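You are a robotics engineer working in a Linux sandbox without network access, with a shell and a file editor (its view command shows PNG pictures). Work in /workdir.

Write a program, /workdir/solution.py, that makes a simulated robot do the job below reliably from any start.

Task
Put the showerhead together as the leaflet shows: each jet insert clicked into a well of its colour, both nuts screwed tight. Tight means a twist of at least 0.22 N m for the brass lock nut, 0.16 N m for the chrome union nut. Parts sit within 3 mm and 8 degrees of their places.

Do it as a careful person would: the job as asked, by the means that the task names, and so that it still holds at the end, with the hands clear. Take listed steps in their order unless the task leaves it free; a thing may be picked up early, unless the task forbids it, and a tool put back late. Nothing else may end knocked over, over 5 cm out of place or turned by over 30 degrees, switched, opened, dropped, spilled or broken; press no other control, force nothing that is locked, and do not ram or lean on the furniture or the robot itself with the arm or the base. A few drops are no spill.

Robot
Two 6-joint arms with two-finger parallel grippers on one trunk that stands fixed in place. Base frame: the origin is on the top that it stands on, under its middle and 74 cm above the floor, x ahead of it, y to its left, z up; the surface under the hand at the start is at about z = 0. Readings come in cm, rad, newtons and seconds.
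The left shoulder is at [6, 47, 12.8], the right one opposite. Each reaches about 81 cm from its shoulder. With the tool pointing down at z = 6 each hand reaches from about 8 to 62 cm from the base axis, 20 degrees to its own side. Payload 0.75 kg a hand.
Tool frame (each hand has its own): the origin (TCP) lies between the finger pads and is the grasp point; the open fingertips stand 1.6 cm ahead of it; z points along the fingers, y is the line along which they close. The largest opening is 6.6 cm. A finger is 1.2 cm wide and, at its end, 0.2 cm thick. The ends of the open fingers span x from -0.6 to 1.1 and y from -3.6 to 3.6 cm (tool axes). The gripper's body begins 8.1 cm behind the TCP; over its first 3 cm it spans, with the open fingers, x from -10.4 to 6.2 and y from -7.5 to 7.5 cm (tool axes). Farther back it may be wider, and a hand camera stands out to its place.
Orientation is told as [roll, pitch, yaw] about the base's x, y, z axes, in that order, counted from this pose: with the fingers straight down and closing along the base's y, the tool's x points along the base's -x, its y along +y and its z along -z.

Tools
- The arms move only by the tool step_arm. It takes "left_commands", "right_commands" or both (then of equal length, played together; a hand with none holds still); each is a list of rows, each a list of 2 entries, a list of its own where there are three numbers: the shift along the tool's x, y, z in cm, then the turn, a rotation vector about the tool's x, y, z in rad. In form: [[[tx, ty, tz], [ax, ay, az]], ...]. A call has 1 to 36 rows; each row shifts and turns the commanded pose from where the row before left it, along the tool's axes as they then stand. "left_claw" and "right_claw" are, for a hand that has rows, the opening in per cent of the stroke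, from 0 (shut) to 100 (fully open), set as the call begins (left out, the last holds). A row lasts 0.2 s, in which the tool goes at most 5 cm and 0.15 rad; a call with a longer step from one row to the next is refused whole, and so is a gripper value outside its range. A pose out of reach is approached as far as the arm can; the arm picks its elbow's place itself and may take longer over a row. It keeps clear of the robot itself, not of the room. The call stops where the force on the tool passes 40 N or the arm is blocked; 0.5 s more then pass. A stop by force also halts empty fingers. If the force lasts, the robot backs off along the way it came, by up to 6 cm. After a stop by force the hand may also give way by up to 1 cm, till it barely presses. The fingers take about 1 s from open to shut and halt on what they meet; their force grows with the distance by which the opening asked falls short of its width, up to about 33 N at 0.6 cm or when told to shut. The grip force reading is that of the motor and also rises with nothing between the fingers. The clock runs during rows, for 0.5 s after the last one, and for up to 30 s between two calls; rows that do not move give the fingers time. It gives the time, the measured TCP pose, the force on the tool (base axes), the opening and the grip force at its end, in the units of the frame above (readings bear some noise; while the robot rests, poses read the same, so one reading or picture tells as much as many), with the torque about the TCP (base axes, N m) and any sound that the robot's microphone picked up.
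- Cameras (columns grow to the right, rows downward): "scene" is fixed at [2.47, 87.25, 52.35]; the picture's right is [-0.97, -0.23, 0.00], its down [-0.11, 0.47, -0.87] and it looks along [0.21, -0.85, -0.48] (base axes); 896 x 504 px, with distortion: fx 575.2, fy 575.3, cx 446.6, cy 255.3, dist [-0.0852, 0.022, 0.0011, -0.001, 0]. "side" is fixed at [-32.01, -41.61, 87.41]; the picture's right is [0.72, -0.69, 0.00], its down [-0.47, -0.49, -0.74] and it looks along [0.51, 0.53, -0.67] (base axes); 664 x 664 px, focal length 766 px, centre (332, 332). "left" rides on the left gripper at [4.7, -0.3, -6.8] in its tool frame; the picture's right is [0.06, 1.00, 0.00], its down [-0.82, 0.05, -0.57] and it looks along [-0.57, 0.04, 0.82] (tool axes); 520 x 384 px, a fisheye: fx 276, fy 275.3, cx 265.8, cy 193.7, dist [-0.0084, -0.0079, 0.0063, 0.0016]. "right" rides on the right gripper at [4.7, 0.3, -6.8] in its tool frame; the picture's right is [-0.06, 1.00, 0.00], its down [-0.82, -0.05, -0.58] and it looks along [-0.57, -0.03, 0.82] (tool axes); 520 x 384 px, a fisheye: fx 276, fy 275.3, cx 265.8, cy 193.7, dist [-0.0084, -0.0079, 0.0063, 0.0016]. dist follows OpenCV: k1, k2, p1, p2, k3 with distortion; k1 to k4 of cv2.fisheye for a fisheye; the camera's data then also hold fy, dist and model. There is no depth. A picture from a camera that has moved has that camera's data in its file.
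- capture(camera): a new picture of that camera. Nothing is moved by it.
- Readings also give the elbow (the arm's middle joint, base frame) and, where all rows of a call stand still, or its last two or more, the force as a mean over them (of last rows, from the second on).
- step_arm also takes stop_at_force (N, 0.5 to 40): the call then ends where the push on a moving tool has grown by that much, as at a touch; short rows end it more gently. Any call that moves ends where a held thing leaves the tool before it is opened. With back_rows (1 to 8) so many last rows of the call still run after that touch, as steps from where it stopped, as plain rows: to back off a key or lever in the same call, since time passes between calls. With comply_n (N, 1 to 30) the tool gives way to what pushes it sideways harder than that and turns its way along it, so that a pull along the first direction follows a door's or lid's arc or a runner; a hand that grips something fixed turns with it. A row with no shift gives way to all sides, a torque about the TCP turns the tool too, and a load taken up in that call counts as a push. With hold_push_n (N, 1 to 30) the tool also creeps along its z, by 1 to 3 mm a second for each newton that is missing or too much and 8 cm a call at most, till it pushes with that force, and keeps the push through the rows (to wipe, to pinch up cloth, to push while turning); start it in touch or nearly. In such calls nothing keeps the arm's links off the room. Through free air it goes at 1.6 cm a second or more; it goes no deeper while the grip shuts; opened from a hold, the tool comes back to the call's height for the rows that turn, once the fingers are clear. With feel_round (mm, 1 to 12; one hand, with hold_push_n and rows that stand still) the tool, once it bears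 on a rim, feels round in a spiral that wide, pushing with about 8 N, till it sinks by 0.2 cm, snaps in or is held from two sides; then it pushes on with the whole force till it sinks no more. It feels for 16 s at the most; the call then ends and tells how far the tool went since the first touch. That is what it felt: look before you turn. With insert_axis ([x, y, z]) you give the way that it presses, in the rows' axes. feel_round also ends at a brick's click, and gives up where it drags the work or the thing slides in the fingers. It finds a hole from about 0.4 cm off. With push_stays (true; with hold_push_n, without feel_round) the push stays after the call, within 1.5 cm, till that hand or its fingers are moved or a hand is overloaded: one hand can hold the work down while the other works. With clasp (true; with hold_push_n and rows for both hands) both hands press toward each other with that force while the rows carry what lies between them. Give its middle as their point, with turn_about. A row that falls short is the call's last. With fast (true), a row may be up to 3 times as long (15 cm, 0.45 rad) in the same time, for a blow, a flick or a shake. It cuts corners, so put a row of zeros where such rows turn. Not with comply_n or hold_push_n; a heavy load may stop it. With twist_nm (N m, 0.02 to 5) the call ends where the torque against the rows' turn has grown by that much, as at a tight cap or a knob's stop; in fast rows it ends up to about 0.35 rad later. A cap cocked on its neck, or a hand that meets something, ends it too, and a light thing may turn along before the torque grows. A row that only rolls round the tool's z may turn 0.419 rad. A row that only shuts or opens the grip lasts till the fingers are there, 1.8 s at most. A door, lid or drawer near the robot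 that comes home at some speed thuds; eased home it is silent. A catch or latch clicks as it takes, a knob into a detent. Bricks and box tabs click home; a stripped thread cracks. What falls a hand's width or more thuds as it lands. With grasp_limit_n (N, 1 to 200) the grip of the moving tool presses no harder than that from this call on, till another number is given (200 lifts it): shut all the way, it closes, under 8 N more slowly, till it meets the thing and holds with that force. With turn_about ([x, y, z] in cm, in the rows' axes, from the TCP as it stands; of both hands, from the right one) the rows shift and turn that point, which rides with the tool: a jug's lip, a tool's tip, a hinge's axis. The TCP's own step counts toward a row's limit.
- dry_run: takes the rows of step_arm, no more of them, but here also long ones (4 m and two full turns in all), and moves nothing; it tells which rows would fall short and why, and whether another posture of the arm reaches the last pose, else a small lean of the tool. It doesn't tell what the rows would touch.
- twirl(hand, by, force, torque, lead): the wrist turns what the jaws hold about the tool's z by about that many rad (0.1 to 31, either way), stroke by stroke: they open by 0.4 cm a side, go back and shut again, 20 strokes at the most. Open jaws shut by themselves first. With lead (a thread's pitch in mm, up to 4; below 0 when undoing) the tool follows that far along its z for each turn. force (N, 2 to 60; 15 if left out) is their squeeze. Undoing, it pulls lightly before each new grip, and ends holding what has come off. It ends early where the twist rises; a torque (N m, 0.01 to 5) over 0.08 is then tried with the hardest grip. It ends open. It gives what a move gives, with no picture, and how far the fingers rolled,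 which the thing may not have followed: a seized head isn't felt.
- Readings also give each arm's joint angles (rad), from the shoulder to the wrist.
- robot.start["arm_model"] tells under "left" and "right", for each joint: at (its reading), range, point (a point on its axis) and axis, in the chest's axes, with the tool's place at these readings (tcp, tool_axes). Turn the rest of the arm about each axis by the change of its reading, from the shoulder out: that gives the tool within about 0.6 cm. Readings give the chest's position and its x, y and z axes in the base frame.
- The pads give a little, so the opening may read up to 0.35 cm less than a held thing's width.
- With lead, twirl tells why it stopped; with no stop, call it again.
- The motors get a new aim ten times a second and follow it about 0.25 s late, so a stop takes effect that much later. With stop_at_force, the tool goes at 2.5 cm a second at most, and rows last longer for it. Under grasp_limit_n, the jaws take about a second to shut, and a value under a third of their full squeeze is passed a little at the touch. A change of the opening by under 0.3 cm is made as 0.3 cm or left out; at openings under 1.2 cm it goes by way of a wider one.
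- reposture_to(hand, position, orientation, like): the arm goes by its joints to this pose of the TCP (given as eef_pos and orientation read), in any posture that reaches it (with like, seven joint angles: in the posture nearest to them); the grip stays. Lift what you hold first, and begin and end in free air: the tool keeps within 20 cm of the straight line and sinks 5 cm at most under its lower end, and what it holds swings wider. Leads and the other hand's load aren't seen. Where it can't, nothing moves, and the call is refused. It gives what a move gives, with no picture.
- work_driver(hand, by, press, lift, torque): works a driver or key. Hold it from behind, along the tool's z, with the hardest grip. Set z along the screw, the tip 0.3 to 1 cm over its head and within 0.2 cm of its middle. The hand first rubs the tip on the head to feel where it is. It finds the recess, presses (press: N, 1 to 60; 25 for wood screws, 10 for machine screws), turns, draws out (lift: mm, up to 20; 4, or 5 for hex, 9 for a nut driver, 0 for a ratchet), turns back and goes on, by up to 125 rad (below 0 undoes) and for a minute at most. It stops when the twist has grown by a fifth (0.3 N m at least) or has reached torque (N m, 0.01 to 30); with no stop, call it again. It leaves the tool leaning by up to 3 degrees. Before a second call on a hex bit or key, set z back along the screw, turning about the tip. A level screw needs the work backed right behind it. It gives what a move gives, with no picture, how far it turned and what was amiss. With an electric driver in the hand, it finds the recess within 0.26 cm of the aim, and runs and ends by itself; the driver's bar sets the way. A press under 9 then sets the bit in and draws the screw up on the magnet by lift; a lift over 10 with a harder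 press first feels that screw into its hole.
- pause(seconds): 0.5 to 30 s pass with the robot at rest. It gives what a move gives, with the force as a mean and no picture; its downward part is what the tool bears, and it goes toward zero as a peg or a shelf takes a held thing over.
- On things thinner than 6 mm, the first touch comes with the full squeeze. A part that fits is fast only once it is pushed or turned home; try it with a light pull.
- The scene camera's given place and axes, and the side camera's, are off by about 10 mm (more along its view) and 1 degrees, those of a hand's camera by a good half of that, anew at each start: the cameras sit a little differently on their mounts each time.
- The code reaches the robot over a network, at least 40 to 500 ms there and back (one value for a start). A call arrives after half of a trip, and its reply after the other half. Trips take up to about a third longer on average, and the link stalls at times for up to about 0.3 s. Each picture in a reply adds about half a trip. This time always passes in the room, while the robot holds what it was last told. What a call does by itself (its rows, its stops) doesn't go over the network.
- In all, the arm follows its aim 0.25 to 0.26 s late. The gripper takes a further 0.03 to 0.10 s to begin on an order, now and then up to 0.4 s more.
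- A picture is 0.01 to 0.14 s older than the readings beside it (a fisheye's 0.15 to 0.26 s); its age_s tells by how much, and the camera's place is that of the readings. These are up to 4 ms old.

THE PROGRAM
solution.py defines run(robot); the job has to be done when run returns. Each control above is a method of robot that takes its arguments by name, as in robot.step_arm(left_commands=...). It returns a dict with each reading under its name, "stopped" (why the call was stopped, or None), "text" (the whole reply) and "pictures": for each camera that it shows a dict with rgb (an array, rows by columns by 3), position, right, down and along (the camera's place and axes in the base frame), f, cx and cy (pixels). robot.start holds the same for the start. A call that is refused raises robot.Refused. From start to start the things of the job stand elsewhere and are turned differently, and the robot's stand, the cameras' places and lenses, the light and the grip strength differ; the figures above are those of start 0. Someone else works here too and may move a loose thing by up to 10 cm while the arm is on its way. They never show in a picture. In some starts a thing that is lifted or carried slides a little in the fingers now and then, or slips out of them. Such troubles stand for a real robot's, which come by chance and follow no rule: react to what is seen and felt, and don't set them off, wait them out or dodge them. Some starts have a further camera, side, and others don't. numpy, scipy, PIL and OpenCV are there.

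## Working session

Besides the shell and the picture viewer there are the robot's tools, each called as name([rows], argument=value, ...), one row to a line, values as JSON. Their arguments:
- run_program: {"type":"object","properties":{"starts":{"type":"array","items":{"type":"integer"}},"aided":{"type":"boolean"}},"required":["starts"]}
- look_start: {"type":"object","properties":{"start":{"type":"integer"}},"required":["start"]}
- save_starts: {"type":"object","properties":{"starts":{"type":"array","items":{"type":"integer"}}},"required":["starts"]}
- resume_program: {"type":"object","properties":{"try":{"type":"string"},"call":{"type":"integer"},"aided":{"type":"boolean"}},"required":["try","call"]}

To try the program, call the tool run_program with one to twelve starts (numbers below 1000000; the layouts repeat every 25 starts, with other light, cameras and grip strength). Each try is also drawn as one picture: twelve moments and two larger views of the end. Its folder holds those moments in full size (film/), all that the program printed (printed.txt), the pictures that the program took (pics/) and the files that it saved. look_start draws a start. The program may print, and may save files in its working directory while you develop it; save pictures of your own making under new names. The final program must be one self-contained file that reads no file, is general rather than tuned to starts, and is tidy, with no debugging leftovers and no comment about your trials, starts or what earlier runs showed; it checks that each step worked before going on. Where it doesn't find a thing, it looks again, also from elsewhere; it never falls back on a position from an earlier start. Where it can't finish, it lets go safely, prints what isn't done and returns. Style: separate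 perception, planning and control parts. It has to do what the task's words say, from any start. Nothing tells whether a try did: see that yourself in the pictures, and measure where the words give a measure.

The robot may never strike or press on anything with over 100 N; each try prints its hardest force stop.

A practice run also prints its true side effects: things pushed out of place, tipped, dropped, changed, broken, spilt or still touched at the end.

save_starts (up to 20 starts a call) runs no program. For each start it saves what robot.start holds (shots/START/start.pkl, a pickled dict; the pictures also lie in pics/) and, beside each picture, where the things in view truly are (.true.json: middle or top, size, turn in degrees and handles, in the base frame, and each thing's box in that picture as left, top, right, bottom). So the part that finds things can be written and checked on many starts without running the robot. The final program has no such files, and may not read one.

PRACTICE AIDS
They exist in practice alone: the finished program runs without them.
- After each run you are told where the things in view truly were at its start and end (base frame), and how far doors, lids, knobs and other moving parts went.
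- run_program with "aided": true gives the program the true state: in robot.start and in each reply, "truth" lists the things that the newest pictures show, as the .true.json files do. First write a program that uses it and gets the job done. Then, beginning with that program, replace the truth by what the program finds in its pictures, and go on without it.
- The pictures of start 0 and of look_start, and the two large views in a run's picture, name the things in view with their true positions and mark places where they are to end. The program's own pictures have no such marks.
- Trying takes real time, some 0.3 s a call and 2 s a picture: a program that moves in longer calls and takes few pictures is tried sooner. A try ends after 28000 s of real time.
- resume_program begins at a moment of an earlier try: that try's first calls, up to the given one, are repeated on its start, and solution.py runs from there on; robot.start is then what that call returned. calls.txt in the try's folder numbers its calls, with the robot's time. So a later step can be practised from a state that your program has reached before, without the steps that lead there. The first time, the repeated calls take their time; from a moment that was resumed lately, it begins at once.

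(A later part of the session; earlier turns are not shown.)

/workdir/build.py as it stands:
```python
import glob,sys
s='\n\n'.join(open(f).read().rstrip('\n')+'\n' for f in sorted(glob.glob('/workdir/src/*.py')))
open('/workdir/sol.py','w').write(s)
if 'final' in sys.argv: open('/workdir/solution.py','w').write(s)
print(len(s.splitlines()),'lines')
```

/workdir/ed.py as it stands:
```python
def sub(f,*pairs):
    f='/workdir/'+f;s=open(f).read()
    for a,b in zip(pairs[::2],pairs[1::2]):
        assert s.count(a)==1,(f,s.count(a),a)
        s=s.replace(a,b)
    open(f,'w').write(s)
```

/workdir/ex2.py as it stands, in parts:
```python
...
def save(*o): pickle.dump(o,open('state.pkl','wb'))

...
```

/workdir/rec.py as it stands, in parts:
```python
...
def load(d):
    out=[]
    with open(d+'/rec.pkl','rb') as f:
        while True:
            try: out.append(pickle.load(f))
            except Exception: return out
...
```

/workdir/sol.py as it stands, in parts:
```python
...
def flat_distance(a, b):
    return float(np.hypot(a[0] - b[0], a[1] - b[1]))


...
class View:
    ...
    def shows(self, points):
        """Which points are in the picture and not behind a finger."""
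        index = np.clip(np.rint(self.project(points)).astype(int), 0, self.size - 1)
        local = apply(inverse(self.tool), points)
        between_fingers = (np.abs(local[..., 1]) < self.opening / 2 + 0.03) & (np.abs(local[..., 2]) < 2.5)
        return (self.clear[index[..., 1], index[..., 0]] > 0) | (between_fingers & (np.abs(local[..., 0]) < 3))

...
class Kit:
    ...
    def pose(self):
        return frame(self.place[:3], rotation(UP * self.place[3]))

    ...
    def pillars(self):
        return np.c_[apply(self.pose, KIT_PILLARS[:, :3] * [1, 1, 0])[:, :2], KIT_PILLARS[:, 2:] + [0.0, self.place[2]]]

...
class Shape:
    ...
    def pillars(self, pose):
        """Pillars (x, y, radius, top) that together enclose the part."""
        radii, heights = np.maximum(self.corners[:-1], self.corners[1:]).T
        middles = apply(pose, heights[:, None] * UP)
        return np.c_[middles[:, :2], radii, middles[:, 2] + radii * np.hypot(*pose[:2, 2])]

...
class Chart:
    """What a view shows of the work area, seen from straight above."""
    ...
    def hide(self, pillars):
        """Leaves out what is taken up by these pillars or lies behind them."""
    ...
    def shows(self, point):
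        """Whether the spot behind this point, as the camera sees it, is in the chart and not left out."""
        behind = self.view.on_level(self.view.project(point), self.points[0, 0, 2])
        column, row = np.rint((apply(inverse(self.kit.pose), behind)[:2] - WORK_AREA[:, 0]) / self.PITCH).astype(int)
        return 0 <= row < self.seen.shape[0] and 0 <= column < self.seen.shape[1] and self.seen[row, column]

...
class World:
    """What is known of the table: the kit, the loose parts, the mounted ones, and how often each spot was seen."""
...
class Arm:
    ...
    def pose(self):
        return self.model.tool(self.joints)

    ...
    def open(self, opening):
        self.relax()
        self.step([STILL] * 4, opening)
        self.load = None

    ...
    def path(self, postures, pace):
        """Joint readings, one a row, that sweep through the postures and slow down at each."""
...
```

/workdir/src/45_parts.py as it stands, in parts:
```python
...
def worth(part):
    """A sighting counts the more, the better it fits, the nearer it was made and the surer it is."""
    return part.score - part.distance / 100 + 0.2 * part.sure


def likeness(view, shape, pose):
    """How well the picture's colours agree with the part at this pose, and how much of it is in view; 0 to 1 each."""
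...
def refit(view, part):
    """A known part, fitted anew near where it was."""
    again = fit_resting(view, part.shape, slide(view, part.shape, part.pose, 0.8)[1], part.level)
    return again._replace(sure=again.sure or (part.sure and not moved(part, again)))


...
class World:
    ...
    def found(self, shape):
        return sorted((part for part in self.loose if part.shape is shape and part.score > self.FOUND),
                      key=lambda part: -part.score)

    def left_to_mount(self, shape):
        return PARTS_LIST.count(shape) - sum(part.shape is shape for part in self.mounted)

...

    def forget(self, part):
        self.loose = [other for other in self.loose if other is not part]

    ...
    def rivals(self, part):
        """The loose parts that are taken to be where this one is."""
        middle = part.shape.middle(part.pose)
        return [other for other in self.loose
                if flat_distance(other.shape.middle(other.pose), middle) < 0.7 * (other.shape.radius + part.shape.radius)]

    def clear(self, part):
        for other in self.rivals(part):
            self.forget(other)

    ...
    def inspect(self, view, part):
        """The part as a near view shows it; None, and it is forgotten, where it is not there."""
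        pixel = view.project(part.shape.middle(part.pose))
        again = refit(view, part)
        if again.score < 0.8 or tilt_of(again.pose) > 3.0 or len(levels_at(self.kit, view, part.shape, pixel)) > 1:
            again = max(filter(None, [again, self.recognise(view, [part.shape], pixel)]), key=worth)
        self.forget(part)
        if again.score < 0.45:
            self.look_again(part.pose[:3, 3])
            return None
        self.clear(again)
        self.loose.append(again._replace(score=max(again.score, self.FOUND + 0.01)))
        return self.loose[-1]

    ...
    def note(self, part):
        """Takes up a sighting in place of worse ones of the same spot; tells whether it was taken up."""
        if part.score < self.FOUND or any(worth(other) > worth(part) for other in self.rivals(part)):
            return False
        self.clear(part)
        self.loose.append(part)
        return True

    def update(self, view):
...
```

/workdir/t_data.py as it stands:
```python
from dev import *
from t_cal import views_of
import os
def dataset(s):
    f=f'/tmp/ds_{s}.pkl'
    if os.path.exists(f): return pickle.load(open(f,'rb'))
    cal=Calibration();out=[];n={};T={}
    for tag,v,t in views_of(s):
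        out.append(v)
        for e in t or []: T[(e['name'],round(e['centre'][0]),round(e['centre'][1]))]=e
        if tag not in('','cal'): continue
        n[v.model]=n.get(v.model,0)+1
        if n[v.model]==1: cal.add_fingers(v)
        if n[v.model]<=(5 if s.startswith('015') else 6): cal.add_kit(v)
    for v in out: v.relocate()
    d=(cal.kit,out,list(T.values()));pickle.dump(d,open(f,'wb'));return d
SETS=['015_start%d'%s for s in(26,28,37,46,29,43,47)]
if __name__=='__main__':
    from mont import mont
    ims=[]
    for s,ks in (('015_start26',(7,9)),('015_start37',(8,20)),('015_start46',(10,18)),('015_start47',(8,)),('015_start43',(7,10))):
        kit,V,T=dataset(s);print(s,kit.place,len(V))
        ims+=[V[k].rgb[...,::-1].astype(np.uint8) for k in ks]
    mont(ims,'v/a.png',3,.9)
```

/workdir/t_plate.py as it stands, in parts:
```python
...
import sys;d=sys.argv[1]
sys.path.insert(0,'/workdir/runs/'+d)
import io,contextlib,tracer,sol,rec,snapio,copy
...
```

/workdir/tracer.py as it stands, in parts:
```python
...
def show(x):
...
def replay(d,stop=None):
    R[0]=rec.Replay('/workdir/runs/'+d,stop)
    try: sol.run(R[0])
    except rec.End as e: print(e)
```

```bash
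cd /workdir && cat > /tmp/b.py <<'EOF'
import sys;d='025_start72'
sys.path.insert(0,'/workdir/runs/'+d)
import io,contextlib,tracer,sol,rec,snapio,copy,numpy as np
from sol import *
P=np.array([15.4,-7.7,1.0]);OUT=[];VS=[]
up=World.update
def u(w,v):
    c=Chart(v,w.kit);s0=c.shows(P);c.hide(w.pillars([]));s1=c.shows(P)
    near=lambda:[tracer.show(p)[:62] for p in w.loose if flat_distance(p.pose[:3,3],P)<3]
    b=near();up(w,v)
    if s0 or b!=near(): OUT.append(f"{tracer.R[0].n} eye{v.eye.round(0)} seen {s0} {s1} {b} -> {near()}");VS.append((tracer.R[0].n,copy.copy(v)))
World.update=u
with contextlib.redirect_stdout(io.StringIO()) as o: tracer.replay(d,275)
print('\n'.join(OUT));snapio.save(VS,None,'/tmp/vs.pkl')
EOF
timeout 500 python3 /tmp/b.py | cut -c1-220
```

```text
26 eye[ 32. -12.  26.] seen True True [] -> ['<orange jet insert [15.37 -7.57  0.87] t0 h-11 s0.93 d30 err[-']
43 eye[17. -5. 11.] seen True True ['<orange jet insert [15.37 -7.57  0.87] t0 h-11 s0.93 d30 err[-'] -> ['<brass swivel [15.61 -7.33  2.61] t16 h54 s0.73 d9 err[  2.31 ']
81 eye[ 6. 14. 26.] seen True True ['<brass swivel [15.61 -7.33  2.61] t16 h54 s0.73 d9 err[  2.31 '] -> ['<brass swivel [15.61 -7.33  2.61] t16 h54 s0.73 d9 err[  2.31 ']
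88 eye[ 10. -30.  25.] seen True True ['<brass swivel [15.61 -7.33  2.61] t16 h54 s0.73 d9 err[  2.31 '] -> ['<brass swivel [15.61 -7.33  2.61] t16 h54 s0.73 d9 err[  2.31 ']
110 eye[ 15. -24.  25.] seen True True ['<brass swivel [15.61 -7.33  2.61] t16 h54 s0.73 d9 err[  2.31 '] -> ['<brass swivel [15.61 -7.33  2.61] t16 h54 s0.73 d9 err[  2.31 ']
124 eye[ 10. -24.  25.] seen True True ['<brass swivel [15.61 -7.33  2.61] t16 h54 s0.73 d9 err[  2.31 '] -> ['<brass swivel [15.61 -7.33  2.61] t16 h54 s0.73 d9 err[  2.31 ']
126 eye[  5. -31.  26.] seen True True ['<brass swivel [15.61 -7.33  2.61] t16 h54 s0.73 d9 err[  2.31 '] -> ['<brass swivel [15.61 -7.33  2.61] t16 h54 s0.73 d9 err[  2.31 ']
128 eye[ 35. -13.  26.] seen True True ['<brass swivel [15.61 -7.33  2.61] t16 h54 s0.73 d9 err[  2.31 '] -> ['<brass swivel [15.61 -7.33  2.61] t16 h54 s0.73 d9 err[  2.31 ']
189 eye[33. 12. 26.] seen True True ['<brass swivel [15.61 -7.33  2.61] t16 h54 s0.73 d9 err[  2.31 '] -> ['<brass swivel [15.61 -7.33  2.61] t16 h54 s0.73 d9 err[  2.31 ']
199 eye[ 5. 14. 26.] seen True True ['<brass swivel [15.61 -7.33  2.61] t16 h54 s0.73 d9 err[  2.31 '] -> ['<brass swivel [15.61 -7.33  2.61] t16 h54 s0.73 d9 err[  2.31 ']
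220 eye[ 15. -24.  25.] seen True True ['<brass swivel [15.61 -7.33  2.61] t16 h54 s0.73 d9 err[  2.31 '] -> ['<brass swivel [15.61 -7.33  2.61] t16 h54 s0.73 d9 err[  2.31 ']
236 eye[  9. -24.  25.] seen True True ['<brass swivel [15.61 -7.33  2.61] t16 h54 s0.73 d9 err[  2.31 '] -> ['<brass swivel [15.61 -7.33  2.61] t16 h54 s0.73 d9 err[  2.31 ']
256 eye[  2. -30.  26.] seen True True ['<brass swivel [15.61 -7.33  2.61] t16 h54 s0.73 d9 err[  2.31 '] -> ['<brass swivel [15.61 -7.33  2.61] t16 h54 s0.73 d9 err[  2.31 ']
258 eye[ 33. -12.  26.] seen True True ['<brass swivel [15.61 -7.33  2.61] t16 h54 s0.73 d9 err[  2.31 '] -> ['<brass swivel [15.61 -7.33  2.61] t16 h54 s0.73 d9 err[  2.31 ']
272 eye[ 15. -24.  25.] seen True True ['<brass swivel [15.61 -7.33  2.61] t16 h54 s0.73 d9 err[  2.31 '] -> ['<orange jet insert [15.52 -7.58  0.91] t0 h-60 s0.93 d29 err[ ']
275 eye[14. -4. 10.] seen True True ['<orange jet insert [15.39 -7.61  0.9 ] t0 h8 s0.93 d10 err[-0.'] -> ['<orange jet insert [15.39 -7.61  0.9 ] t0 h8 s0.93 d10 err[-0.']
```

```bash
cd /workdir && cat vw.py | head -20; python3 vw.py 025_start72 97,101 2 1 ; python3 - <<'EOF'
import json,glob,numpy as np
names={}
for f in sorted(glob.glob('/workdir/shots/*/pics/*scene*.true.json')):
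    T=json.load(open(f));T=T if isinstance(T,list) else T.get('things',T)
    s=f.split('/')[3]
    for t in T:
        names.setdefault(t['name'],[]).append((s,t.get('centre') or t.get('top')))
for n,v in names.items():
    P=np.array([p for s,p in v if p]);print(n,len(v),P.min(0).round(0),P.max(0).round(0))
EOF
```

```text
import sys; sys.path.insert(0,'/workdir')
import rec,mont,numpy as np,cv2
d=sys.argv[1];ns=[int(x) for x in sys.argv[2].split(',')]
L=rec.load('/workdir/runs/'+d)
ims=[]
for n in ns:
    while L[n][0]!='capture': n-=1
    r=rec.unpack(L[n][2]);im=list(r['pictures'].values())[0]['rgb'][:,:,::-1].copy()
    cv2.putText(im,str(n),(5,20),0,.7,(255,255,0),2);ims.append(im)
mont.mont(ims,'/workdir/v/a.png',int(sys.argv[3]) if len(sys.argv)>3 else 3,float(sys.argv[4]) if len(sys.argv)>4 else 1)
spreader disc 25 [34. 32.  2.] [43. 41.  2.]
back shell 25 [ 34. -12.   3.] [41. -7.  3.]
rubber washer 25 [36. 22.  2.] [42. 22.  2.]
red strainer 25 [ 8. 20.  1.] [30. 42.  2.]
brass swivel 25 [ 5. 20.  1.] [35. 50.  3.]
orange jet insert 75 [  8. -24.   1.] [31. 14.  2.]
green jet insert 75 [ 16. -23.   1.] [34. 17.  2.]
brass lock nut 25 [ 4. 21.  1.] [33. 46.  2.]
chrome union nut 25 [ 9. 21.  2.] [30. 48.  2.]
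orange t-shirt 22 [31. 62.  3.] [36. 62.  3.]
face plate 22 [33. 10.  5.] [33. 10.  5.]
blue work board 22 [33. 10.  1.] [33. 10.  1.]
showerhead leaflet 4 [59.  3. 13.] [61. 20. 13.]
```

View /workdir/v/a.png

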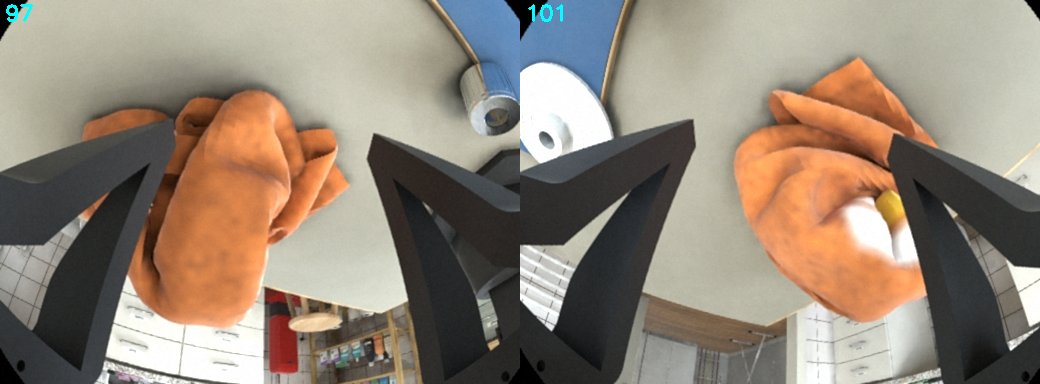

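```bash
cd /workdir && cat > t_moved.py <<'EOF'
"""dev: lists jumps of things in the truth while no hand is near."""
import sys,glob;sys.path.insert(0,'/workdir')
import rec,numpy as np
for d in sorted(glob.glob('/workdir/runs/'+sys.argv[1]+'_*')):
    L=rec.load(d);last=None;hands=[np.zeros(3)]*2
    for i,(n,k,r) in enumerate(L):
        old=hands
        if 'left_eef_pos' in r: hands=[np.array(r[s+'_eef_pos']) for s in('left','right')]
        T=r.get('truth')
        if not T: continue
        if last:
            for t in T:
                same=[u for u in last if u['name']==t['name']]
                if len(same)!=sum(u['name']==t['name'] for u in T): continue
                u=min(same,key=lambda u:np.linalg.norm(np.subtract(u['centre'],t['centre'])))
                if np.linalg.norm(np.subtract(u['centre'],t['centre']))>0.8:
                    gone=[u for u in same if all(np.linalg.norm(np.subtract(u['centre'],v['centre']))>.3 for v in T)]
                    u=gone[0] if gone else u
                    if min(np.linalg.norm(h-t['centre']) for h in hands)>4.5: print(d[-11:],i,r.get('time_s'),t['name'],u['centre'],'->',t['centre'],t['tilt'],'hand',min(np.linalg.norm(h-t['centre']) for h in hands).round(0))
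        last=T
EOF
timeout 500 python3 t_moved.py 025; timeout 200 python3 t_moved.py 018
```

```text
025_start53 80 188.0 orange jet insert [13.0, -4.1, 1.0] -> [11.2, 0.8, 1.0] 0 hand 6.0
025_start56 173 397.9 orange jet insert [11.1, 7.5, 1.0] -> [10.9, 13.4, 1.0] 0 hand 8.0
025_start61 138 296.4 green jet insert [24.1, -14.2, 5.4] -> [24.4, -11.4, 1.9] 0 hand 7.0
025_start61 511 1098.3 brass swivel [28.4, 35.8, 3.1] -> [27.3, 30.1, 3.1] 0 hand 14.0
025_start64 104 250.4 green jet insert [27.3, -7.9, 1.9] -> [29.6, -0.7, 1.9] 0 hand 8.0
025_start72 333 858.6 green jet insert [23.2, 1.1, 1.9] -> [28.5, -7.3, 1.9] 0 hand 11.0
018_start11 548 1106.0 red strainer [23.7, 41.9, 4.9] -> [31.0, 44.8, 0.8] 117 hand 5.0
/018_start3 222 528.3 orange jet insert [30.5, -22.0, 4.9] -> [28.3, -11.3, 1.9] 0 hand 8.0
/018_start8 579 1132.0 brass swivel [21.1, 39.9, 6.3] -> [21.2, 39.8, 3.1] 0 hand 12.0
```

```bash
cd /workdir && python3 - <<'EOF'
from ed import sub
sub('src/45_parts.py','''    def forget(self, part):
''','''    def surplus(self, part):
        """Whether all parts of this one's shape are accounted for by better sightings."""
        return sum(other.score > part.score for other in self.found(part.shape)) >= self.left_to_mount(part.shape)

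    def forget(self, part):
''','''        if part.score < self.FOUND or any(worth(other) > worth(part) for other in self.rivals(part)):
            return False
        self.clear(part)
        self.loose.append(part)
        return True
''','''        better = [other for other in self.rivals(part) if worth(other) > worth(part) and not self.surplus(other)]
        if part.score > self.FOUND and not better:
            self.clear(part)
            self.loose.append(part)
''','''"""Takes up a sighting in place of worse ones of the same spot; tells whether it was taken up."""''','''"""Takes up a sighting in place of worse ones of the same spot."""''',
'''            again = refit(view, part)
            if again.score < 0.3 and likeness(view, part.shape, part.pose)[1] > 0.9:
                self.forget(part)
                self.loose += [part._replace(score=part.score / 2)] * bool(part.score > self.FOUND)
            self.note(again)
            if again.score > min(0.8, part.score - 0.1):
                chart.hide(part.shape.pillars(again.pose))
''','''            again, in_full_view = refit(view, part), likeness(view, part.shape, part.pose)[1] > 0.9
            settled = not self.surplus(part) and (again.score > min(0.8, part.score - 0.1) or not in_full_view)
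            if again.score < 0.3 and in_full_view:
                self.forget(part)
                self.loose += [part._replace(score=part.score / 2)] * bool(part.score > self.FOUND)
            self.note(again)
            if settled:
                chart.hide(part.shape.pillars((again if again.score > 0.3 else part).pose))
''')
EOF
grep -n "note(" src/*.py; python3 build.py; sed -n 1,40p t_det.py
```

```text
src/45_parts.py:296:    def note(self, part):
src/45_parts.py:316:            self.note(again)
src/45_parts.py:333:                    self.note(part)
2219 lines
from t_data import *
import time
def judge(w,T,s=''):
    o=[];used=set()
    for t in T:
        if t['name'] not in [a.name for a in PARTS_LIST]: continue
        c=[p for p in w.loose if p.shape.name==t['name'] and np.linalg.norm(p.shape.middle(p.pose)-t['centre'])<1.5]
        n=t['name'].split()[-1][:3]
        if not c: o.append(f"NONE-{n}({t['centre'][0]:.0f},{t['centre'][1]:.0f})");continue
        p=c[0];used.add(id(p));e=p.shape.middle(p.pose)-t['centre'];dt=tilt_of(p.pose)-t['tilt']
        o.append(f"{n}{p.score:.2f}"+(f"/t{t['tilt']:.0f}{dt:+.0f}" if t['tilt']>3 or abs(dt)>3 else '')+(f"/e{np.linalg.norm(e):.1f}" if np.linalg.norm(e)>.65 else '')+(f"/h{np.degrees(bearing(p.pose[:3,2])):.0f}" if t['tilt']>60 else ''))
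    o+=[f"FALSE-{p.shape.name}{p.score:.2f}({p.pose[0,3]:.0f},{p.pose[1,3]:.0f})" for p in w.loose if id(p) not in used]
    return ' '.join(o)
if __name__=='__main__':
  for s in SETS[:int(sys.argv[1])]+sys.argv[2:]:
    kit,V,T=dataset(s);t0=time.time();w=World([(6,47,13),(6,-47,13)]);w.kit=kit
    for v in V: w.update(v)
    print(s[4:],round((time.time()-t0)/len(V),2),judge(w,T))
```

```bash
cd /workdir && python3 - <<'EOF'
from ed import sub
sub('src/45_parts.py','''            settled = not self.surplus(part) and (again.score > min(0.8, part.score - 0.1) or not in_full_view)
''','''            agrees = again.score > np.clip(part.score - 0.1, self.FOUND, 0.8)
            settled = (agrees or not in_full_view) and not self.surplus(part)
''')
EOF
python3 build.py; timeout 500 python3 t_det.py 12 | cut -c1-220
```

```text
2220 lines
start26 1.17 dis0.95 she0.72 was0.78/e0.9 str0.95 swi0.90/t98+0/h86 ins0.87 ins0.94 ins0.88/t30+60 ins0.92 ins0.94 ins0.98 nut0.83 nut0.83
start28 0.89 dis0.89 she0.80 was0.82 str0.92 swi0.92 ins0.89 ins0.94 ins0.92/t90+0/h-177 ins0.92/t90+3/h-176 ins0.83/t31-1/e1.0 ins0.94 nut0.77 nut0.89/t0+8
start37 0.7 dis0.89/t9-1 she0.83 was0.86/e1.2 str0.92/t29-5 swi0.89/t98-3/h177 ins0.96 ins0.95 ins0.92 ins0.95 ins0.94 ins0.90 nut0.79/t19-2 nut0.97
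start46 0.75 dis0.99 she0.91 was0.83 str0.92 swi0.90 ins0.92 ins0.95 ins0.93/t90-0/h-180 ins0.92/t33-1 ins0.88 ins0.91 nut0.81 nut0.91
start29 0.89 dis0.94 she0.78 was0.86 str0.97 swi0.92/t98-1/h-175 ins0.92 NONE-ins(31,-22) ins0.90/t28-2 ins0.96 ins0.96 ins0.72 nut0.88 nut0.84
start43 0.69 dis0.87/t8-0 she0.94 was0.73/e1.3 str0.95 swi0.92/t98+0/h-177 ins0.92 NONE-ins(17,-23) ins0.95 ins0.96 NONE-ins(21,-15) NONE-ins(27,-20) nut0.88 nut0.85
start47 1.01 dis0.93 she0.79 was0.64 str0.95 swi0.90/e0.7 ins0.91 NONE-ins(23,-16) ins0.93 ins0.92/t29+59 ins0.81 NONE-ins(23,-20) nut0.80 nut0.89/t23-2/e0.7 FALSE-orange jet insert0.56(31,53)
```

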